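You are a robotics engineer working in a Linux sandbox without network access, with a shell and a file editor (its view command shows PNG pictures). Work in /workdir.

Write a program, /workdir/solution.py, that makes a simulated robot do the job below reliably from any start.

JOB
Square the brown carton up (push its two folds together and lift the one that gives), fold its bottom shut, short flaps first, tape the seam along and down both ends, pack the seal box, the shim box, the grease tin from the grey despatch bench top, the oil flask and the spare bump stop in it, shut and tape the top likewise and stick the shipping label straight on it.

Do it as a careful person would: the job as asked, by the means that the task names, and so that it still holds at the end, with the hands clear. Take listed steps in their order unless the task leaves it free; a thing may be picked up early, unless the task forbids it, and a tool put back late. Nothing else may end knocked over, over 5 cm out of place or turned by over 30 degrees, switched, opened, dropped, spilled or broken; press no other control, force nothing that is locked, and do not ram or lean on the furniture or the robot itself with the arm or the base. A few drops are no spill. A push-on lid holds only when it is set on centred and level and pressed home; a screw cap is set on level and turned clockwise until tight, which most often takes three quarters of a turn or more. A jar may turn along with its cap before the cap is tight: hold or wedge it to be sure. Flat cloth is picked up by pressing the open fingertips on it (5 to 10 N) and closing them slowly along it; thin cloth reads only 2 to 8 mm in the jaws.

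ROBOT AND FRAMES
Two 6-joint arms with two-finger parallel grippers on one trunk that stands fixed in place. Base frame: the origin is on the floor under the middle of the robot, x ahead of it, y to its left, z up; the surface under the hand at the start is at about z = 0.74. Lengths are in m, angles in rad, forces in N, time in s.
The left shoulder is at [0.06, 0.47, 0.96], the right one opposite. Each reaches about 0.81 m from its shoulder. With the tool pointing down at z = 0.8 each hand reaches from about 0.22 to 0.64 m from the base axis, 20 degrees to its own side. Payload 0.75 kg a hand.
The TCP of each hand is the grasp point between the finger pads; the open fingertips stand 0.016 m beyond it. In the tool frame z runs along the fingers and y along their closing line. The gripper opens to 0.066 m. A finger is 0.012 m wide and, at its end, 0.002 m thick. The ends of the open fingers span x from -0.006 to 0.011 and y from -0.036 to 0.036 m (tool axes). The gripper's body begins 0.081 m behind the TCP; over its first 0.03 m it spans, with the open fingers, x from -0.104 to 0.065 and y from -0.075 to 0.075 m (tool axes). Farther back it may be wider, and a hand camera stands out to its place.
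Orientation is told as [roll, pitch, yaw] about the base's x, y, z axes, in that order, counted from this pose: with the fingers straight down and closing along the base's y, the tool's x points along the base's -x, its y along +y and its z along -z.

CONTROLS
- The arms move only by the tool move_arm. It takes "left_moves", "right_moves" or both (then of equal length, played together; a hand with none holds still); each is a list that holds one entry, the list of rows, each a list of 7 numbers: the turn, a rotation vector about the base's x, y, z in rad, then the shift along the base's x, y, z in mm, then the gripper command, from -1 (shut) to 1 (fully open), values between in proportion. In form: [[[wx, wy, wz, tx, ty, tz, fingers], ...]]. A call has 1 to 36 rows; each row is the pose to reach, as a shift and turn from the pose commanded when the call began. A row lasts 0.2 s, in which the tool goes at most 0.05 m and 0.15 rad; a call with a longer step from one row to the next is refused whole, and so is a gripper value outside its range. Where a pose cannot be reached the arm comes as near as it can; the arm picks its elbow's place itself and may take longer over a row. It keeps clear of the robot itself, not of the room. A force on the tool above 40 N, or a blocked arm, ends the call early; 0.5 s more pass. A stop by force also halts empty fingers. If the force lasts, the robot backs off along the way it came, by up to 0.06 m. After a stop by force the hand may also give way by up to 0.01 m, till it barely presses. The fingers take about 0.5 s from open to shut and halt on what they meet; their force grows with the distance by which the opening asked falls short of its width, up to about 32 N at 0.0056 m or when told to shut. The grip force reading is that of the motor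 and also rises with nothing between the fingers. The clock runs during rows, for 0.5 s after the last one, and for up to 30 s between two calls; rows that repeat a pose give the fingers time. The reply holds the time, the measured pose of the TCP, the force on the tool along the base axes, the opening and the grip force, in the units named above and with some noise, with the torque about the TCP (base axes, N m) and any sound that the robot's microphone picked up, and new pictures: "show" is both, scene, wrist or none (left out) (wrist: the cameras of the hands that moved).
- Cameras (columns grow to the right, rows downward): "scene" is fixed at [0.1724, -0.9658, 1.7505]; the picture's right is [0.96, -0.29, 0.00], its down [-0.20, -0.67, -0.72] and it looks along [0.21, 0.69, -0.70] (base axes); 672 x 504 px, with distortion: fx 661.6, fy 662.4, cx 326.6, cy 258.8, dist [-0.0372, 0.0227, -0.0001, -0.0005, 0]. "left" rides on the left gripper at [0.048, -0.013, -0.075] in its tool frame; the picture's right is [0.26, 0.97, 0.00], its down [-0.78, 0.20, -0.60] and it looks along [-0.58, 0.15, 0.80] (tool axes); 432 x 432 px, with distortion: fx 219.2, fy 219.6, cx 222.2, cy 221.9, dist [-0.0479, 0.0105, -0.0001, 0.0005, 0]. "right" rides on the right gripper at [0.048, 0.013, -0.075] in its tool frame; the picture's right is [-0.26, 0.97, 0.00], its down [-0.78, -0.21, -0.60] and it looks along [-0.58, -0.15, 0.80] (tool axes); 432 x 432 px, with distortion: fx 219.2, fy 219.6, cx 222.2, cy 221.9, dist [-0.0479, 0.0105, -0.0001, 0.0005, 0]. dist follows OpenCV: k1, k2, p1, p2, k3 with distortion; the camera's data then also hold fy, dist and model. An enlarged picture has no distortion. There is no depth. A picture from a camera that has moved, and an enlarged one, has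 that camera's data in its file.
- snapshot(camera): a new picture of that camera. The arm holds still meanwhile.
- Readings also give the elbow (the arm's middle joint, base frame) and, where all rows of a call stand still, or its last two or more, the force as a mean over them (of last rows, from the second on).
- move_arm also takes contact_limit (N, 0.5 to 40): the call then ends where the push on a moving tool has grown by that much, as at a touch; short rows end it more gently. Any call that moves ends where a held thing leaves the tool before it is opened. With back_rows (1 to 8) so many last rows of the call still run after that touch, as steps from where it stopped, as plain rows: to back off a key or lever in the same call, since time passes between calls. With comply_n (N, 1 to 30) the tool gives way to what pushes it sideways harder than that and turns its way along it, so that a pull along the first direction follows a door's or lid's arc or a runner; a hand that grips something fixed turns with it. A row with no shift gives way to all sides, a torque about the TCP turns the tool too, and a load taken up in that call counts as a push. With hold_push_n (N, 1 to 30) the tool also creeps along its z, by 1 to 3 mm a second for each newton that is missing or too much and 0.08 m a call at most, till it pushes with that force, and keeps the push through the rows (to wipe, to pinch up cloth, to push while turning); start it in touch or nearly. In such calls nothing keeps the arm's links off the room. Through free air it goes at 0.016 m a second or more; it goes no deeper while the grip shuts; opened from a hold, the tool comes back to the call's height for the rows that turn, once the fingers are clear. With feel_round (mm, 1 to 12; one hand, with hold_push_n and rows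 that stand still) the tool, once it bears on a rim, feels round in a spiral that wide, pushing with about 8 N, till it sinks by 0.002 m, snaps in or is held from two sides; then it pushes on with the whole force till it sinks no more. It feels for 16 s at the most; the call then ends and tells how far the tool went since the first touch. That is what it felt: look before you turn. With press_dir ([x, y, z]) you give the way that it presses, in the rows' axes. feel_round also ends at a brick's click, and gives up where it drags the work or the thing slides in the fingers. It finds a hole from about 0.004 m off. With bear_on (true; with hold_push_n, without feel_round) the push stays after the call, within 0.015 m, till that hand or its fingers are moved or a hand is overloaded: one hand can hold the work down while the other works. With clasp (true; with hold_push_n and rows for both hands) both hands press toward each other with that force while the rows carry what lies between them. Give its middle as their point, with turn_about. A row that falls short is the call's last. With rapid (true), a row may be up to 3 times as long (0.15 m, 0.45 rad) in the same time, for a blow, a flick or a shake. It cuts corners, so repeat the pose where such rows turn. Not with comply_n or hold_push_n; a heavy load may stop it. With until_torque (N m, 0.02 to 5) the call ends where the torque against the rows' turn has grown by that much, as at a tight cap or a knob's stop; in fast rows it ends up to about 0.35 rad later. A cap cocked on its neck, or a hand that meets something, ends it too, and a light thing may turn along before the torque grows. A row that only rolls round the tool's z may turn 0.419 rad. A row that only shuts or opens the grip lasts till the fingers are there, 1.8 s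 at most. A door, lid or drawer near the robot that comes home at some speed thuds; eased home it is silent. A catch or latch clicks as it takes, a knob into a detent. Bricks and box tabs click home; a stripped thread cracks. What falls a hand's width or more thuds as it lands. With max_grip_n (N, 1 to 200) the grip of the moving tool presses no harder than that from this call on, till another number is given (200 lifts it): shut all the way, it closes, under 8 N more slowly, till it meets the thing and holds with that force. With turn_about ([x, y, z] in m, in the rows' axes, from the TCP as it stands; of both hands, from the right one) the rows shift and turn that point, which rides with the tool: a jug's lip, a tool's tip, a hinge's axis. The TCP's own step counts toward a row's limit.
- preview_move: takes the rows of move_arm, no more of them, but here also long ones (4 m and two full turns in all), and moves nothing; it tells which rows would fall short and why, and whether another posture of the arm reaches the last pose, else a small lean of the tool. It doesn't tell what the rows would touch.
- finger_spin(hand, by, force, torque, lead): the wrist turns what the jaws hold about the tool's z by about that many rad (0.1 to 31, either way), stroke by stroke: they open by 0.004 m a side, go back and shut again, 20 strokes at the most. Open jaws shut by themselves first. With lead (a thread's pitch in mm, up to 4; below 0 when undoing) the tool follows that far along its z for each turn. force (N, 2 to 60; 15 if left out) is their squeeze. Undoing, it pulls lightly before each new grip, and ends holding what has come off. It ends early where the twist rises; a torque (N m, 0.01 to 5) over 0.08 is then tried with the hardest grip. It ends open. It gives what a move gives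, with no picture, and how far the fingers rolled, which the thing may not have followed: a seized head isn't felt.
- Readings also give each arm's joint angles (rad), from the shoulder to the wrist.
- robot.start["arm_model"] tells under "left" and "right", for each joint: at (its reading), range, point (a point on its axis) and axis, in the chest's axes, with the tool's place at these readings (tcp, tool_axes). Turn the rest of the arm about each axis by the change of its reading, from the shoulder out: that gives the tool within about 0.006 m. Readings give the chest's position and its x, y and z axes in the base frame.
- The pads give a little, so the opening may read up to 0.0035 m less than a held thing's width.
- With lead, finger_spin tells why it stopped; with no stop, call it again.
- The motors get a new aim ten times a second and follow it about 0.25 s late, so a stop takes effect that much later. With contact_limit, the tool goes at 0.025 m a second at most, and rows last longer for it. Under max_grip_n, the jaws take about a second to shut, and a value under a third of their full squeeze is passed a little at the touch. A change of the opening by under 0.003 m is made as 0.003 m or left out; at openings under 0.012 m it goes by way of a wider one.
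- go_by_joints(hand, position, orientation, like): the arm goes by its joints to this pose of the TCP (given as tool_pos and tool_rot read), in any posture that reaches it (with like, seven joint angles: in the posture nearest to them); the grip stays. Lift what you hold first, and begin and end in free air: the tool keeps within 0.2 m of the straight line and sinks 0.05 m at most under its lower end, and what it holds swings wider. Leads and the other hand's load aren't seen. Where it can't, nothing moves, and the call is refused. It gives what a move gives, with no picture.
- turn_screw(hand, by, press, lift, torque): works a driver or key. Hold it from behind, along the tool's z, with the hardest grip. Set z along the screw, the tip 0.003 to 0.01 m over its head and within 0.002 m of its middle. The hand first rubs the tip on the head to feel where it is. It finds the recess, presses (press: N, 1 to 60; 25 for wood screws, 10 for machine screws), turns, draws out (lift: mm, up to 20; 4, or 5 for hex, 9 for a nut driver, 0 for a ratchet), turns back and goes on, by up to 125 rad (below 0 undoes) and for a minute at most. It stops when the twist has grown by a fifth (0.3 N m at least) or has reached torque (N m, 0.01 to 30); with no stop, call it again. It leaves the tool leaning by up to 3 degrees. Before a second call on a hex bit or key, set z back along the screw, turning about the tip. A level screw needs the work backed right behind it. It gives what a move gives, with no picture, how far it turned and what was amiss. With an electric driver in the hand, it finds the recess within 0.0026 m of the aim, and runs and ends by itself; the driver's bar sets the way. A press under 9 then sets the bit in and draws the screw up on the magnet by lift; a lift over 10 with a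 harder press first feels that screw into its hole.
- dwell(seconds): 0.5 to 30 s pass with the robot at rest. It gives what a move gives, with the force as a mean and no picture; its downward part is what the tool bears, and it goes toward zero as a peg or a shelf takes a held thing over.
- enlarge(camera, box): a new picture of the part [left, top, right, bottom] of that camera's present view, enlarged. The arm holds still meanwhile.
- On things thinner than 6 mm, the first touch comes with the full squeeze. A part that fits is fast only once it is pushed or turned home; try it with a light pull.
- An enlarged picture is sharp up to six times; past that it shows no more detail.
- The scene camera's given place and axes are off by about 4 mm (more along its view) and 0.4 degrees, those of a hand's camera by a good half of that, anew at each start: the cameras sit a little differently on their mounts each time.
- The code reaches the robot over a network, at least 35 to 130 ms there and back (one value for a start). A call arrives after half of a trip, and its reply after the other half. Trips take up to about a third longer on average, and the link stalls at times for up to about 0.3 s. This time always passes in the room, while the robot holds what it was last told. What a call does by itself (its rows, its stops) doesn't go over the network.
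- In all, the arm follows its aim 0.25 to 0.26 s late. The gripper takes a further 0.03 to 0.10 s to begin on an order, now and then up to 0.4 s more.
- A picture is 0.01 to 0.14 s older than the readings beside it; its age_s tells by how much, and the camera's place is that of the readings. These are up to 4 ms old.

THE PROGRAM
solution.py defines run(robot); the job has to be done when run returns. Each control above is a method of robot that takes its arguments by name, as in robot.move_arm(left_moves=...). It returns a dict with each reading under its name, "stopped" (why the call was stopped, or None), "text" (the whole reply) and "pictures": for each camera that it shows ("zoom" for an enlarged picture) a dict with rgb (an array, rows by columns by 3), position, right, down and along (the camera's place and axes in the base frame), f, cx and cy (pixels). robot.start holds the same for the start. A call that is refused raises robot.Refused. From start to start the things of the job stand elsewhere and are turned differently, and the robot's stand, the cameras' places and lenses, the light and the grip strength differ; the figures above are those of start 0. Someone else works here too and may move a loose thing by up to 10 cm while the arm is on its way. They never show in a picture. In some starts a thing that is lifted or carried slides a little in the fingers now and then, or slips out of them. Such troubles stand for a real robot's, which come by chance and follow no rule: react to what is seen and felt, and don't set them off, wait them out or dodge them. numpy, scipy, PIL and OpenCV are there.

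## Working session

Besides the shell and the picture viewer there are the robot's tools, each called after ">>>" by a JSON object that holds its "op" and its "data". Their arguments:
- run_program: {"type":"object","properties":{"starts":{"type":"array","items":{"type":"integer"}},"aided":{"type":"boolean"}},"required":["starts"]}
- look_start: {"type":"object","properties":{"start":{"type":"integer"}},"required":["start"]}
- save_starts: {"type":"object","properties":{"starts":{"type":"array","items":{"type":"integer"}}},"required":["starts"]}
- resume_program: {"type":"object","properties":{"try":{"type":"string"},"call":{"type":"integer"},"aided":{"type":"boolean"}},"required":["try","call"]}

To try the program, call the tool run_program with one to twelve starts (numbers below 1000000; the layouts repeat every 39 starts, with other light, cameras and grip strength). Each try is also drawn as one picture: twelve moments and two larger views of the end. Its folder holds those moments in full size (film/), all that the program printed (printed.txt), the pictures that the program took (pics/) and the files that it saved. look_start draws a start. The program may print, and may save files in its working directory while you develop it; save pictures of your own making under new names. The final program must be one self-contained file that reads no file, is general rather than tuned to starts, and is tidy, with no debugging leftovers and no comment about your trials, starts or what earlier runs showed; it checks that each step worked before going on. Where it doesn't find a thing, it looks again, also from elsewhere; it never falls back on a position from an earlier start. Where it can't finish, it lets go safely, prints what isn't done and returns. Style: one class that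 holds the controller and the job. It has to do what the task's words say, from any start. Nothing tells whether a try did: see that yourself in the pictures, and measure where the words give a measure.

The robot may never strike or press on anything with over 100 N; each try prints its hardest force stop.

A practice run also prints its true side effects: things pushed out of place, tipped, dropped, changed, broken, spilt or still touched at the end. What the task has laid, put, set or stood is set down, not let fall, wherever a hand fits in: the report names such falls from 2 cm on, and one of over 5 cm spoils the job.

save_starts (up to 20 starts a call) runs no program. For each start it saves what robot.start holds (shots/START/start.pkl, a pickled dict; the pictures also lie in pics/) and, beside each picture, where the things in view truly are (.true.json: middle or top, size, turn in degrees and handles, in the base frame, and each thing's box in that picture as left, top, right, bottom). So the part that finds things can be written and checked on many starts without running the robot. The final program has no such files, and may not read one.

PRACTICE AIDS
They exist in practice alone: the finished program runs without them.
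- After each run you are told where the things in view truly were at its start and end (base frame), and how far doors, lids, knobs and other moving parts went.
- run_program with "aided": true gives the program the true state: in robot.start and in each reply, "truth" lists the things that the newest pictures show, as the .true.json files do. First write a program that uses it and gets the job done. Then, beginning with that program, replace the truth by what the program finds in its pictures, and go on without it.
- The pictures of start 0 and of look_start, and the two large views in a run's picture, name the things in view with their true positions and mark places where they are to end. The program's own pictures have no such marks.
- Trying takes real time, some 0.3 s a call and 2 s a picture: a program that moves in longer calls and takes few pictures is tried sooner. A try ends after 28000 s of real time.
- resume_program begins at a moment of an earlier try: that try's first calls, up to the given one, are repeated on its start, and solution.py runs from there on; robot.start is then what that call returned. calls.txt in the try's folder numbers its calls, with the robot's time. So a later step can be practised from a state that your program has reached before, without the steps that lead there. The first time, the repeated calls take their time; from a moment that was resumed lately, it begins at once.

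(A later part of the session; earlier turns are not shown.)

```bash
cd /workdir; cat src/a_geom.py src/a_poses.py
```

```text
from itertools import islice, product

import cv2
import numpy as np
from scipy.ndimage import map_coordinates
from scipy.spatial.transform import Rotation

X, Y, Z = np.eye(3)
DEG = np.pi / 180
CUBE = np.array(list(np.ndindex(2, 2, 2))) * 2.0 - 1
TABLE = 0.74
SIDE = {"left": 1, "right": -1}
CAMERAS = ("left", "right", "scene")
OTHER = {"left": "right", "right": "left"}
RAMP = 0.006 * np.arange(15)
JOINT_LOW = np.array([-3.05, -1.815, 0.035, -3.05, 0.2, -3.05])
JOINT_HIGH = np.array([3.05, 1.22, 3.106, 3.05, 2.199, 3.05])
STIFFNESS = np.array([50, 250, 260, 75, 250, 8.6])
TOOL_DOWN = np.diag([-1.0, 1.0, -1.0])
FINGERTIP = np.array([0.0025, 0.0, 0.016])
FINGER_EDGES = np.array([[0.0104, 0.0412, 0.004], [0.0086, 0.0332, 0.016], [-0.0017, 0.0332, 0.016], [-0.0038, 0.0332, 0.004]])
FINGER_HULL = np.array([[x, y, z] for z, xs, ys in ((0.018, (-0.004, 0.011), (-0.002, 0.005)), (-0.042, (-0.027, 0.027), (-0.002, 0.03)),
                                                    (-0.068, (-0.027, 0.027), (0, 0.03))) for x in xs for y in ys])
FINGER_BALLS = [(0.001, 0.011, 0.005), (0.004, -0.004, 0.01), (0.007, -0.024, 0.016), (0.011, -0.048, 0.022)]

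# Carton: inner length and width, card thickness, and for the long and the short sides the
# crease's distance from the walls' middle and the flap's length.
LENGTH, WIDTH, CARD = 0.24, 0.17, 0.0035
CREASE, FLAP, SLOT = (0.051, 0.047), (0.085, 0.086), 0.004
ON_FLAPS, ON_END = CREASE[0] + FLAP[0], CREASE[0] + CARD
OPEN, SHUT = np.zeros(4), np.full(4, np.pi / 2)
LABEL_Y = 0.038

# Each item's place in the carton, and the hand's lean and tilt (degrees) that let it in between the flaps.
SLOTS = {"seal box": (-0.035, -0.04, 0, -24), "shim box": (-0.083, 0.013, -24, 8), "grease tin": (0.08, 0.012, 38, 8),
         "oil flask": (0.0, 0.04, 9, 24), "spare bump stop": (0.034, -0.04, 21, -26)}

# The tape gun in its own frame (x along the handle, z along the roll's axle): its roller, and balls that cover it.
ROLLER = np.array([0.1415, -0.05, 0.029])
AT_END, AT_TOP = LENGTH / 2 + CARD + 0.012, ON_END + 0.012
GUN_BALLS = np.array([[0.036, 0.01, 0.029, 0.056], [*ROLLER, 0.028], [0.1, -0.03, 0.029, 0.03], [-0.14, -0.0165, 0.029, 0.02]])

# Ranges of hue and saturation, and the least brightness against the bench.
COLOURS = {"card": ((24, 42), (0.2, 0.52), 0.15), "tape": ((20, 35.5), (0.53, 0.84), 0.3),
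           "orange": ((13, 28), (0.5, 2), 0.3), "red": ((-14, 11), (0.22, 2), 0.4), "green": ((120, 165), (0.17, 2), 0.25),
           "blue": ((208, 236), (0.2, 2), 0.6), "grey": ((-99, 399), (-1, 0.14), 0.66)}

# Patterns of things seen from above. A part is a colour map, a weight, a shape and the holes in that shape;
# a shape is a disc (x, y, radius) or a rectangle (x, y, half length, half width).
BLANK = [("card", 1, (0, 0, 0.205, 0.136)), ("card", -0.7, (0, 0, 0.245, 0.176), (0, 0, 0.205, 0.136))]
BOARD = [("light", 4, (0.006, 0, 0.006, 0.21)), ("light", -3, (-0.006, 0, 0.006, 0.21)), ("grey", 2, (-0.006, 0, 0.006, 0.21)),
         ("light", 1, (0.04, 0, 0.04, 0.21))]


def striped_box(colour, length, width):
    box, stripe = (0, 0, length, width), (0, 0.74 * width, length, 0.26 * width)
    white, around = (0, -0.26 * width, length, 0.74 * width), (0, -0.26 * width - 0.004, length + 0.006, 0.74 * width + 0.002)
    return [(colour, 1, stripe), (colour, -1, (0, 0.74 * width, length + 0.008, 0.26 * width + 0.008), stripe),
            ("light", 0.7, white), ("light", -0.7, around, box), (colour, -1, around)]


# Things on the bench: half length, half width, height and pattern.
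THINGS = {
    "seal box": (0.0375, 0.025, 0.032, striped_box("blue", 0.0375, 0.025)),
    "shim box": (0.0275, 0.02, 0.022, striped_box("red", 0.0275, 0.02)),
    "grease tin": (0.0255, 0.0255, 0.026, [("green", 1.4, (0, 0, 0.0255), (0, 0, 0.019)), ("green", -0.6, (0, 0, 0.011)),
                                           ("green", -0.7, (0, 0, 0.031), (0, 0, 0.0255))]),
    "oil flask": (0.047, 0.022, 0.03, [("blue", 1, (-0.011, 0, 0.036, 0.022), (-0.011, 0, 0.029, 0.015)),
                                       ("blue", -0.5, (-0.011, 0, 0.028, 0.014)), ("dark", 0.3, (0.04, 0, 0.006, 0.009)),
                                       ("blue", -0.5, (-0.011, 0, 0.042, 0.028), (-0.011, 0, 0.036, 0.022))]),
    "spare bump stop": (0.022, 0.022, 0.04, [("orange", 1, (0, 0, 0.019), (0, 0, 0.007)), ("orange", -0.6, (0, 0, 0.03), (0, 0, 0.022)),
                                             ("light", -0.1, (0, 0, 0.006)), ("light", 0.1, (0, 0, 0.018), (0, 0, 0.007)),
                                             ("dark", 0.3, (0, 0, 0.006)), ("dark", -0.3, (0, 0, 0.018), (0, 0, 0.007))]),
    "label": (0.057, 0.038, 0.075, [("light", 1.3, (0, 0, 0.057, 0.038), (0, 0, 0.05, 0.031)),
                                    ("light", -1.3, (0, 0, 0.064, 0.045), (0, 0, 0.057, 0.038)),
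                                    ("dark", 0.4, (0.025, 0, 0.056, 0.058), (0, 0, 0.06, 0.04))]),
    "tape gun": (0.1535, 0.0625, 0.05, [("red", 0.5, (0.036, 0.01, 0.037)), ("red", -0.4, (0.036, 0.01, 0.05), (0.036, 0.01, 0.038)),
                                        ("red", 0.7, (-0.089, -0.0165, 0.064, 0.0105)),
                                        ("red", -0.7, (-0.093, -0.0165, 0.068, 0.018), (-0.089, -0.0165, 0.064, 0.0105))]),
}


class Trouble(Exception):
    """A step of the job cannot be finished."""


# ---------------------------------------------------------------- geometry


def rot(vector):
    return cv2.Rodrigues(np.asarray(vector, float))[0]


def rotvec(matrix):
    return Rotation.from_matrix(matrix[:3, :3]).as_rotvec()


def unit(vector):
    return np.asarray(vector, float) / np.linalg.norm(vector)


def wrap(angle, period=2 * np.pi):
    return (angle + period / 2) % period - period / 2


def heading(angle):
    return np.array([np.cos(angle), np.sin(angle), 0.0])


def bearing(vector):
    return np.arctan2(vector[1], vector[0])


def pose(position=(0, 0, 0), axes=np.eye(3)):
    result = np.eye(4)
    result[:3, :3], result[:3, 3] = axes, position
    return result


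def inverse(frame):
    return pose(-frame[:3, :3].T @ frame[:3, 3], frame[:3, :3].T)


def apply(frame, points):
    return np.asarray(points, float) @ frame[:3, :3].T + frame[:3, 3]


def shifted(frame, step):
    return pose(step) @ frame


def turned(frame, vector, about):
    return pose(about - rot(vector) @ about, rot(vector)) @ frame


def nudged(frame, change):
    """The frame shifted by change[:3] and turned in its place by change[3:]."""
    return pose(frame[:3, 3] + change[:3], rot(change[3:]) @ frame[:3, :3])


def difference(start, end):
    return np.r_[end[:3, 3] - start[:3, 3], rotvec(end[:3, :3] @ start[:3, :3].T)]


def blend(start, end, share):
    return nudged(start, difference(start, end) * share)


def axes(z, x):
    """Axes with z as given and x as near as can be to the given one."""
    z = unit(z)
    x = unit(x - z * np.dot(x, z))
    return np.c_[x, np.cross(z, x), z]


def tip_pose(point, z, x):
    """Tool pose with the middle between the fingertips at point."""
    return pose(point, axes(z, x)) @ pose(-FINGERTIP)


def slope(towards, angle):
    """Direction that runs along towards and dips by angle."""
    return np.cos(angle) * unit(towards) - np.sin(angle) * Z


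# ---------------------------------------------------------------- arms


def shoulder(hand):
    return np.array([0.06, 0.47 * SIDE[hand], 0.96])


def chain(hand, joints):
    """Tool pose, elbow and wrist for the six joint angles."""
    turn = -SIDE[hand] * Z
    upper = rot(turn * joints[0]) @ rot(Y * joints[1])
    fore = upper @ rot(Y * joints[2])
    tool = fore @ rot(turn * joints[3]) @ rot(Y * joints[4]) @ rot(turn * joints[5])
    elbow = shoulder(hand) + upper @ [0.06, 0, 0.3]
    wrist = elbow + 0.3 * fore[:, 2]
    return pose(wrist + 0.2 * tool[:, 2], tool), elbow, wrist


def forward(hand, joints):
    return chain(hand, joints)[0]


def lag(hand, joints, way):
    """How far the soft joints trail their command, by weight and by friction, when turning that way."""

    def height(angles):
        tool, elbow, wrist = chain(hand, angles)
        return 0.3 * elbow[2] + 0.3 * wrist[2] + 0.4 * tool[2, 3]

    weight = np.array([height(joints + step) - height(joints) for step in 1e-4 * np.eye(6)]) / 1e-4
    friction = np.abs(weight) * [0, 0.029, 0.022, 0.02, 0, 0] + [0.0022, 0.0028, 0.003, 0.002, 0.004, 0.002]
    return weight * [0, 0.052, 0.037, 0.1, 0.04, 0] + way * friction


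def joints_for(hand, frame, near=np.zeros(6)):
    """Joint angles for a tool pose that follow on from near, and their margin (below 0: out of reach).

    The wrist is always bent the same way, so that it never has to pass through straight.
    """
    sign = -SIDE[hand]
    wrist = frame[:3, 3] - 0.2 * frame[:3, 2] - shoulder(hand)
    upper, crook, reach = np.hypot(0.06, 0.3), np.arctan2(0.06, 0.3), np.linalg.norm(wrist)
    bend = np.arccos(np.clip((reach**2 - upper**2 - 0.09) / (0.6 * upper), -1, 1))
    lean = np.arctan2(np.hypot(*wrist[:2]), wrist[2]) - np.arctan2(0.3 * np.sin(bend), upper + 0.3 * np.cos(bend))
    rest = (rot(Z * bearing(wrist)) @ rot(Y * (lean + bend))).T @ frame[:3, :3]
    joints = np.array([sign * bearing(wrist), lean - crook, bend + crook, sign * bearing(rest[:, 2]),
                       np.arccos(np.clip(rest[2, 2], -1, 1)), sign * bearing(rest[2] * [-1, 1, 0])])
    joints[[3, 5]] = near[[3, 5]] + wrap(joints[[3, 5]] - near[[3, 5]])
    return joints, min((joints - JOINT_LOW).min(), (JOINT_HIGH - joints).min(), 10 * (0.603 - reach))


def pressed(hand, frame, force, point=FINGERTIP):
    """The pose to aim at so that the soft arm, held up at frame, pushes with this force at a point of the tool."""
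    joints = joints_for(hand, frame)[0]
    levers = [apply(forward(hand, joints + step), point) - apply(frame, point) for step in 1e-4 * np.eye(6)]
    return forward(hand, joints + np.array(levers) @ force / 1e-4 / STIFFNESS)


def leaned(hand, frame, reach=0.59):
    """The pose, leaned about its TCP towards the shoulder as far as the arm's length asks."""
    for _ in range(45):
        if np.linalg.norm(apply(frame, -0.2 * Z) - shoulder(hand)) <= reach:
            break
        frame = nudged(frame, np.r_[0, 0, 0, 2 * DEG * unit(np.cross(shoulder(hand) - frame[:3, 3], frame[:3, 2]))])
    return frame


def room(hand, frames):
    """The arm's least margin on a way through these poses."""
    joints, least = joints_for(hand, frames[0])
    for start, end in zip(frames, frames[1:]):
        for share in (0.25, 0.5, 0.75, 1):
            joints, margin = joints_for(hand, blend(start, end, share), joints)
            least = min(least, margin)
    return least


def arm_balls(hand, joints, opening=0.066, load=()):
    """Middles and radii of balls that cover the fingers, what they hold, the hand and the forearm."""
    tool, elbow, wrist = chain(hand, joints)
    balls = [*load, [0.052, 0, -0.08, 0.022], [-0.095, 0, -0.113, 0.028], [-0.055, 0, -0.113, 0.028],
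             [-0.012, 0, -0.115, 0.034], [0, 0, -0.17, 0.034], [0, 0, -0.21, 0.042]]
    for y in (-1, 1):
        balls += [[0.0025, y * (opening / 2 + out), z, radius] for out, z, radius in FINGER_BALLS]
        balls += [[0, y * 0.062, -0.082, 0.02], [0, y * 0.025, -0.082, 0.02]]
    balls = np.array(balls)
    return np.r_[apply(tool, balls[:, :3]), np.linspace(wrist, elbow, 7)[1:]], np.r_[balls[:, 3], [0.045] * 6]


def block_gap(block, points):
    """Distances of points from a block (its frame and half sizes), below 0 inside it."""
    beyond = np.abs(apply(inverse(block[0]), points)) - block[1]
    return np.linalg.norm(np.maximum(beyond, 0), axis=-1) + np.minimum(beyond.max(axis=-1), 0)


def board(foot, half_width):
    """The block behind the face of the leaflet's board, which leans back from its foot."""
    return foot @ pose(axes=rot(Y * 36 * DEG)) @ pose([0.15, 0, 0.165]), [0.15, half_width, 0.165]


# ---------------------------------------------------------------- carton


def carton_panels(frame, corner=np.pi / 2, flaps=np.zeros(8)):
    """Middles, axes and half sizes of the four walls, the four upper and the four lower flaps.

    The frame lies in the middle of the walls, x along the long ones and z along the creases between
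    them. Each group runs -y, +x, +y, -x. Corner is the angle between the walls, 0 when flat.
    """
    across = np.array([np.cos(corner), np.sin(corner), 0.0])
    middles, turns, halves = np.zeros((12, 3)), np.zeros((12, 3, 3)), np.zeros((12, 3))
    for i in range(4):
        sign, short = (1 if i < 2 else -1), i % 2
        along, size = (sign * across, WIDTH) if short else (sign * X, LENGTH)
        foot = sign * X * LENGTH / 2 if short else -sign * across * WIDTH / 2
        out = np.array([along[1], -along[0], 0.0])
        middles[i], turns[i], halves[i] = foot + out * CARD / 2, [along, Z, out], [size / 2, CREASE[short], CARD / 2]
        for k, up in ((4 + i, Z), (8 + i, -Z)):
            cos, sin = np.cos(flaps[k - 4]), np.sin(flaps[k - 4])
            run, face = cos * up - sin * out, cos * out + sin * up
            middles[k] = foot + up * CREASE[short] + run * FLAP[short] / 2 + face * CARD / 2
            turns[k], halves[k] = [along, run, face], [size / 2 - SLOT, FLAP[short] / 2, CARD / 2]
    return apply(frame, middles), turns @ frame[:3, :3].T, halves


def lying(fold, corner):
    """The carton's frame when it lies on a long wall whose left fold is at this frame on the bench."""
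    return fold @ pose([(LENGTH + WIDTH * np.cos(corner)) / 2, 0, CARD + WIDTH / 2 * np.sin(corner)], np.c_[X, Z, -Y])


def standing(x, y, turn, height):
    return pose([x, y, TABLE + height], rot(Z * turn))


def corners(boxes):
    middles, turns, halves = boxes
    return middles[:, None] + (CUBE * halves[:, None]) @ turns


def grounded(frame, corner, flaps):
    """The carton's frame, raised or lowered until the carton rests on the bench."""
    return shifted(frame, (TABLE - corners(carton_panels(frame, corner, flaps))[..., 2].min()) * Z)


def carton_block(frame, corner, flaps):
    points = corners(carton_panels(np.eye(4), corner, flaps)).reshape(-1, 3)
    return frame @ pose((points.max(axis=0) + points.min(axis=0)) / 2), np.ptp(points, axis=0) / 2


def carton_points(frame, corner=np.pi / 2, flaps=np.zeros(8)):
    """Points spread over all the carton's panels."""
    middles, turns, halves = carton_panels(frame, corner, flaps)
    spots = np.array([[x, y, 0] for x in np.linspace(-1, 1, 7) for y in (-1, 0, 1)])
    return (middles[:, None] + (spots * halves[:, None]) @ turns).reshape(-1, 3)


def thing_block(name, place):
    """The block that a thing takes up; the label's block is that of its feeder."""
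    length, width, height, _ = THINGS[name]
    if name == "label":
        return place @ pose([0.0135, 0, height / 2]), np.array([0.072, 0.062, height / 2])
    return place @ pose(height / 2 * Z), np.array([length, width, height / 2])


def tape_boxes(gun):
    """Middles, axes and half sizes of boxes that make up the gun's roll and the tape that runs to its roller."""
    frames = [gun @ pose([0.036, 0.01, 0.029], rot(Z * angle)) for angle in np.arange(6) * np.pi / 6]
    frames = np.array(frames + [gun @ pose([0.106, -0.011, 0.029], rot(-Z * 62 * DEG)), gun @ pose(ROLLER)])
    halves = [[0.0516, 0.0138, 0.024]] * 6 + [[0.052, 0.001, 0.024], [0.011, 0.011, 0.024]]
    return frames[:, :3, 3], frames[:, :3, :3].transpose(0, 2, 1), np.array(halves)


def thing_balls(name):
    """Balls that cover a thing, in its own frame."""
    length, width, height, _ = THINGS[name]
    return GUN_BALLS if name == "tape gun" else [[x * (length - width), 0, height / 2, 1.3 * width] for x in (-1, 1)]


def slid(frame, change):
    """The frame shifted over the bench by change[:2] and turned about the upright by change[2]."""
    return nudged(frame, np.r_[change[:2], 0, 0, 0, change[2]])
# ---------------------------------------------------------------- poses of the hands at work


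def at_left_fold(fold, x, z, dip):
    """The left fingertips on the bench as a stop for the flat carton's left fold."""
    return fold @ tip_pose([x - 0.006 * np.sin(dip), 0, z + 0.006 * np.cos(dip)], slope(X, dip), X)


def at_right_fold(fold, corner, push, lift=0.0):
    """The right fingertips against the right fold, which has risen with the walls."""
    spot = [LENGTH + WIDTH * np.cos(corner) - push + 0.0044, 0, WIDTH * np.sin(corner) + lift + 0.0041]
    return fold @ tip_pose(spot, slope(-X, 47 * DEG), -Z)


def hooked(fold, corner, push=0.0, lift=0.0):
    """The right hand with one finger on either side of the risen fold."""
    dip = 68 * DEG
    spot = np.array([LENGTH + WIDTH * np.cos(corner) - 0.066 / np.sin(dip) - push, 0, 2 * CARD + WIDTH * np.sin(corner) + lift])
    return fold @ tip_pose(spot + 0.033 * np.array([np.sin(dip), 0, -np.cos(dip)]), slope(-X, dip), -Y)


def on_blank(hand, fold, x):
    """An open hand on top of the flat carton."""
    return fold @ tip_pose([x, 0, 0.015], slope([SIDE[hand], 0.6, 0], 68 * DEG), -Z)


def at_end_wall(hand, carton, spot, tilt, gap=0.0, roll=1):
    """Open fingertips on the hand's own end wall, in line with a spot inside the carton."""
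    reach = LENGTH / 2 + CARD + gap + 0.006 * abs(np.sin(tilt))
    return carton @ tip_pose(spot - SIDE[hand] * reach * X, slope(SIDE[hand] * X, tilt), -roll * Z)


def standing_up(tube):
    """The way of the lying carton onto its far flaps, and the spot to hold it by."""
    way = [tube]
    for angle in np.linspace(0, np.pi / 2, 7):
        frame = tube @ pose(axes=rot(-X * angle))
        frame[2, 3] = TABLE + (WIDTH / 2 + CARD) * np.cos(angle) + ON_FLAPS * np.sin(angle)
        way.append(shifted(frame, 0.02 * Z))
    return way + [frame], np.array([0, 0.028, 0.02])


def turning_over(start, end):
    """The way of the carton from its open flaps onto its shut end, rolling in the air, and the spot to hold it by."""
    middle = shifted(end, (TABLE + 0.185 - end[2, 3]) * Z)
    way = [start, shifted(start, 0.02 * Z)] + [middle @ pose(axes=rot(X * roll * DEG)) for roll in range(0, 181, 18)]
    end = end @ pose(axes=rot(X * np.pi))
    return way + [blend(way[-1], shifted(end, 0.015 * Z), share) for share in (0.33, 0.67, 1)] + [end], -0.02 * Z


def on_flap(side, angle, radius, lean, press=0.0):
    """A spot on the outer face of an upper flap (0 to 3), and a tool's z and x there."""
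    out, short = heading((side - 1) * np.pi / 2), side % 2
    z, x = -np.sin(lean) * out - np.cos(lean) * Z, np.sin(lean) * Z - np.cos(lean) * out
    run, face = np.cos(angle) * Z - np.sin(angle) * out, np.cos(angle) * out + np.sin(angle) * Z
    crease = out * (LENGTH if short else WIDTH) / 2 + Z * CREASE[short]
    return crease + radius * run + face * (CARD + 0.006 * abs(x @ face) - press), z, x


def round_flap(hand, carton, angle=0.0, back=0.0):
    """The hand round its own end of the upright long flap that is nearer to the robot."""
    spot = on_flap(0, angle, 0.04, 0, CARD / 2)[0] - 0.09 * SIDE[hand] * X
    return carton @ tip_pose(spot, rot(-X * angle) @ slope(SIDE[hand] * X, 58 * DEG), -Z) @ pose(-back * Z)


def on_lid(hand, carton):
    """An open hand on top of the shut carton."""
    x, towards = {"left": (-0.106, -5), "right": (0.098, 155)}[hand]
    return carton @ tip_pose([x, 0, ON_END + 0.003], slope(heading(towards * DEG), 65 * DEG), -Z)


def on_short_flap(hand, carton, degrees, press=0.0):
    """The shut hand on its short flap, tilted so that its rail slips in between the long flaps."""
    radius, lean = np.interp(degrees, [100, 150], [0.058, 0.066]), np.interp(degrees, [105, 150], [18, 0]) * DEG
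    spot, z, x = on_flap(2 + SIDE[hand], degrees * DEG, radius, lean, press)
    tilt = rot(X * 25 * DEG)
    return carton @ tip_pose(spot + 0.035 * Y, tilt @ z, tilt @ x)


def on_long_flap(hand, carton, degrees, press=0.0):
    """The shut right hand on its long flap; the open left hand on its own, and at last astride the seam."""
    angle = degrees * DEG
    if hand == "right":
        spot, z, _ = on_flap(0, angle, 0.056, 12 * DEG, press + 0.004 * np.cos(angle))
        return carton @ tip_pose(spot + 0.015 * X, rot(Y * 25 * DEG) @ z, -X)
    roll = rot(-X * np.interp(degrees, [0, 55, 90], [5, 25, 0]) * DEG)
    spot = on_flap(2, angle, 0.054, 0, press)[0] - 0.006 * np.cos(angle) * np.array([0, np.cos(angle), np.sin(angle)])
    return carton @ pose(spot - 0.015 * X - 0.033 * roll[:, 1], roll @ axes(slope(X, 42 * DEG), -Z)) @ pose(-FINGERTIP)


def beside_seam(carton, press):
    """The left hand on the shut carton, clear of the tape gun's track."""
    return carton @ tip_pose([-0.03, 0.064, ON_END + 0.003 - press], slope(-Y, 55 * DEG), -Y)


def gun_frame(carton, x, z, dip):
    """The tape gun in the seam's plane with its roller at x, z of the carton, pointing along the seam and dipping."""
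    return carton @ pose([x, 0, z], axes(-Y, slope(X, dip * DEG))) @ pose(-ROLLER)


def gun_grasp(lean, x=-0.042, z=0.025):
    """The tool across the handle, in the tape gun's frame."""
    return pose([x, -0.0165, z], axes(slope(X, (90 - lean) * DEG), X))


def hand_axes(lean, tilt):
    """A tool that points down, leans back about its closing line and tilts sideways (degrees)."""
    return rot(X * tilt * DEG) @ axes(slope(X, (90 - lean) * DEG), -X)


def in_slot(carton, name, held=None):
    """The tool pose that sets an item, held at that frame of the tool, down at its place in the carton."""
    x, y, lean, tilt = SLOTS[name]
    turn, half = hand_axes(lean, tilt), np.array(THINGS[name][:3]) * [1, 1, 0.5]
    held = pose(FINGERTIP, hand_axes(lean, 0).T) @ pose(-half[2] * Z) if held is None else held
    points = apply(held, CUBE * half + half[2] * Z) @ turn.T
    return carton @ pose([x - points[:, 0].mean(), y - turn[1] @ FINGERTIP, 0.003 - CREASE[1] - points[:, 2].min()], turn)


def at_label(label, back=0.0, up=0.0):
    """The left hand with a finger under and one over the edge of the label that overhangs its feeder."""
    return label @ tip_pose([-0.045 - back, 0, 0.075 + up], slope(X, 20 * DEG), Y)


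def laying_label(carton, x, z):
    return carton @ tip_pose([x, LABEL_Y, ON_END + z], slope(X, 25 * DEG), Y)


def dabbing(carton, x, y, z):
    """The shut right hand over a spot of the label."""
    return carton @ tip_pose([x, LABEL_Y + y, ON_END + z], slope([-0.3, 1, 0], 65 * DEG), X)
```

```bash
cd /workdir; cat src/c_motion.py
```

```text
class Packer:
    """Moves the two arms, looks through the cameras and does the job."""

    def __init__(self, robot):
        self.robot = robot
        self.state = dict(robot.start)
        self.errors = {camera: np.zeros(18) for camera in CAMERAS}
        self.way = {hand: np.zeros(6) for hand in SIDE}
        self.grip = {hand: 1.0 for hand in SIDE}
        self.goal = {hand: self.tool(hand) for hand in SIDE}
        self.aim, self.command, self.places, self.held = {}, {}, {}, {}
        self.blocks = {"bench": (pose([0.7, 0, 0.37]), [0.48, 2, 0.37]), "stand": (pose([-0.2, 0, 0.415]), [0.383, 0.61, 0.415]),
                       "board": board(pose([0.53, -0.15, TABLE]), 0.45), "unseen": (pose([0.45, -0.2, TABLE]), [0.3, 0.7, 0.085])}
        self.blocks.update({hand + " shoulder": (pose(shoulder(hand) - 0.04 * Z), [0.055, 0.055, 0.09]) for hand in SIDE})
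        self.rest_free(SIDE)
        self.mount = {hand: inverse(self.reading(hand)) @ camera_pose(robot.start["pictures"][hand]) for hand in SIDE}
        self.grey = {camera: np.float32([140, 145, 155]) for camera in CAMERAS}

    # ------------------------------------------------------------ readings

    def call(self, name, **arguments):
        reply = getattr(self.robot, name)(**arguments)
        self.state.update(reply)
        return reply

    def reading(self, hand):
        turn = Rotation.from_euler("xyz", self.state[hand + "_tool_rot"]).as_matrix()
        return pose(self.state[hand + "_tool_pos"], turn @ TOOL_DOWN)

    def joints(self, hand):
        return joints_for(hand, self.reading(hand))[0]

    def tool(self, hand):
        """Where the tool truly is."""
        return true_pose(hand, self.errors[hand], self.joints(hand))

    def solve(self, hand, frame, near):
        """Joint readings at which the tool is truly at frame."""
        errors = self.errors[hand]
        joints, margin = joints_for(hand, inverse(arm_foot(hand, errors)) @ frame, near)
        if margin < -0.1:
            raise Trouble(f"the {hand} arm cannot reach {frame[:3, 3].round(2)}")
        return joints - errors[:6]

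    # ------------------------------------------------------------ moving

    def rest_free(self, hands):
        """These hands touch nothing, so their readings tell where their commands lie."""
        for hand in hands:
            self.aim[hand] = self.joints(hand)
            self.command[hand] = forward(hand, self.aim[hand] + lag(hand, self.aim[hand], self.way[hand]))

    def play(self, rows, grip, **options):
        """Sends the arms through rows of joint angles."""
        self.grip.update(grip or {})
        for first in range(0, len(next(iter(rows.values()))), 36):
            moves = {}
            for hand in rows:
                start, steps = self.command[hand], []
                for joints in rows[hand][first:first + 36]:
                    self.way[hand] = np.clip(self.way[hand] + (joints - self.aim[hand]) / 0.002, -1, 1)
                    step = difference(self.command[hand], forward(hand, joints + lag(hand, joints, self.way[hand])))
                    step /= max(1, np.linalg.norm(step[:3]) / 0.049, np.linalg.norm(step[3:]) / 0.148)
                    self.aim[hand], self.command[hand] = joints, nudged(self.command[hand], step)
                    step = difference(start, self.command[hand])
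                    steps.append(np.r_[step[3:], 1000 * step[:3], self.grip[hand]].tolist())
                moves[hand + "_moves"] = [steps]
            reply = self.call("move_arm", **moves, **options)
            if reply["stopped"]:
                for hand in SIDE:
                    self.aim[hand], self.command[hand] = self.joints(hand), self.reading(hand)
                    self.goal[hand] = self.tool(hand)
                raise Trouble(f"a move was stopped ({reply['stopped']})")
            self.rest_free([hand for hand in rows if f"{hand} hand out of reach" in reply["text"]])

    def move(self, speed=0.15, spin=0.6, grip=None, rest=1, free=(), options=None, **paths):
        """Takes each named hand along straight lines through its pose or poses, both in step.

        The hands in free touch nothing at the end.
        """
        paths = {hand: list(np.reshape(path, (-1, 4, 4))) for hand, path in paths.items()}
        legs = max([1] + [len(path) for path in paths.values()])
        for hand in grip or {}:
            paths.setdefault(hand, [self.goal[hand]] * legs)
        times, routes, rows = np.full(legs, 1e-3), {}, {}
        for hand, path in paths.items():
            routes[hand] = [true_pose(hand, self.errors[hand], self.aim[hand])] + path
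            steps = np.array([difference(a, b) for a, b in zip(routes[hand], path)])
            times = np.max([times, np.linalg.norm(steps[:, :3], axis=1) / speed,
                            np.linalg.norm(steps[:, 3:], axis=1) / spin], axis=0)
        clock = np.linspace(0, times.sum(), int(times.sum() / 0.2) + 2)[1:]
        marks = np.r_[np.interp(clock, np.r_[0, np.cumsum(times)], np.arange(legs + 1)), [legs] * rest]
        for hand, route in routes.items():
            joints, rows[hand] = self.aim[hand], []
            for mark in marks:
                leg = min(int(mark), legs - 1)
                joints = self.solve(hand, blend(route[leg], route[leg + 1], mark - leg), joints)
                rows[hand].append(joints)
        self.goal.update({hand: path[-1] for hand, path in paths.items()})
        self.play(rows, grip, **(options or {}))
        self.rest_free(free)

    def swing(self, grip=None, **targets):
        """Takes each named hand through free air by its joints to its pose."""
        ends, count = {}, 1
        self.goal.update(targets)
        for hand, frame in targets.items():
            start, end = self.aim[hand], self.solve(hand, frame, np.zeros(6))
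            way = [forward(hand, joints) for joints in np.linspace(start, end, 11)]
            steps = np.array([difference(a, b) for a, b in zip(way, way[1:])])
            count = max(count, 10 * np.linalg.norm(steps[:, :3], axis=1).max() / 0.045,
                        10 * np.linalg.norm(steps[:, 3:], axis=1).max() / 0.14, np.abs(end - start).max() / 0.2)
            ends[hand] = start, end
        rows = {hand: [*np.linspace(start, end, int(count) + 2)[1:], end] for hand, (start, end) in ends.items()}
        self.play(rows, grip)
        self.rest_free(targets)

    def balls(self, hand, joints):
        """Middles and radii of balls that cover an arm and what it holds."""
        load = []
        if hand in self.held:
            name, frame = self.held[hand]
            load = [[*apply(frame, ball[:3]), ball[3]] for ball in thing_balls(name)]
        middles, radii = arm_balls(hand, joints + self.errors[hand][:6], 0.033 * (self.grip[hand] + 1), load)
        return apply(arm_foot(hand, self.errors[hand]), middles), radii

    def clearance(self, hand, joints, other):
        """The gap between an arm and anything known on the bench or the other arm, at these joint angles of both."""
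        middles, radii = self.balls(hand, joints)
        others, sizes = self.balls(OTHER[hand], other)
        gaps = np.linalg.norm(middles[:, None] - others, axis=2).T - sizes[:, None] - 0.02
        return (np.vstack([gaps] + [block_gap(block, middles) for block in self.blocks.values()]) - radii).min()

    def travel(self, grip=None, margin=0.025, **targets):
        """Takes each named hand straight up, over whatever lies between, and straight down to its pose."""
        starts, ends = {}, {}
        ways = {hand: np.linspace(self.aim[hand], self.solve(hand, targets[hand], np.zeros(6)) if hand in targets else self.aim[hand], 15)
                for hand in SIDE}
        for hand, target in targets.items():
            best = None
            for up, down in sorted(np.ndindex(6, 6), key=sum):
                start = leaned(hand, shifted(self.goal[hand], 0.05 * up * Z)) if up else self.goal[hand]
                end = leaned(hand, shifted(target, 0.05 * down * Z)) if down else target
                if min(room(hand, [self.goal[hand], start]) if up else 0, room(hand, [end, target])) < -0.05:
                    continue
                way = np.linspace(self.solve(hand, start, self.aim[hand]), self.solve(hand, end, np.zeros(6)), 15)
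                gaps = np.array([self.clearance(hand, *both) for both in zip(way, ways[OTHER[hand]])])
                short = (np.minimum(margin, np.minimum(gaps[0] + RAMP, gaps[-1] + RAMP[::-1])) - gaps).max()
                if best is None or short < best[0]:
                    best = short, start, end, way
                if short <= 0:
                    break
            if best is None or best[0] > margin:
                raise Trouble(f"the {hand} hand has no free way to {target[:3, 3].round(2)}")
            _, starts[hand], ends[hand], ways[hand] = best
        if any(starts[hand] is not self.goal[hand] for hand in targets):
            self.move(free=targets, speed=0.2, rest=0, **starts)
        self.swing(grip, **ends)
        if any(ends[hand] is not targets[hand] for hand in targets):
            self.move(free=targets, **targets)

    def offset(self, hand):
        """Where the tool is, counted from its goal."""
        return (self.tool(hand) - self.goal[hand])[:3, 3]

    def settle(self, *hands):
        """Brings hands that touch nothing exactly to their goals."""
        for _ in range(2):
            off = [hand for hand in hands if np.linalg.norm(self.offset(hand)) > 0.002]
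            if off:
                self.move(free=off, **{hand: self.goal[hand] for hand in off})

    def back_off(self, hand, distance):
        return leaned(hand, self.goal[hand] @ pose(-distance * Z))

    def raised(self, hand, height):
        return leaned(hand, shifted(self.goal[hand], height * Z))

    def span(self):
        """The distance between the two hands' fingertips."""
        return np.linalg.norm(apply(self.tool("left"), FINGERTIP) - apply(self.tool("right"), FINGERTIP))

    def opening(self, hand):
        return self.state[hand + "_opening"]
```

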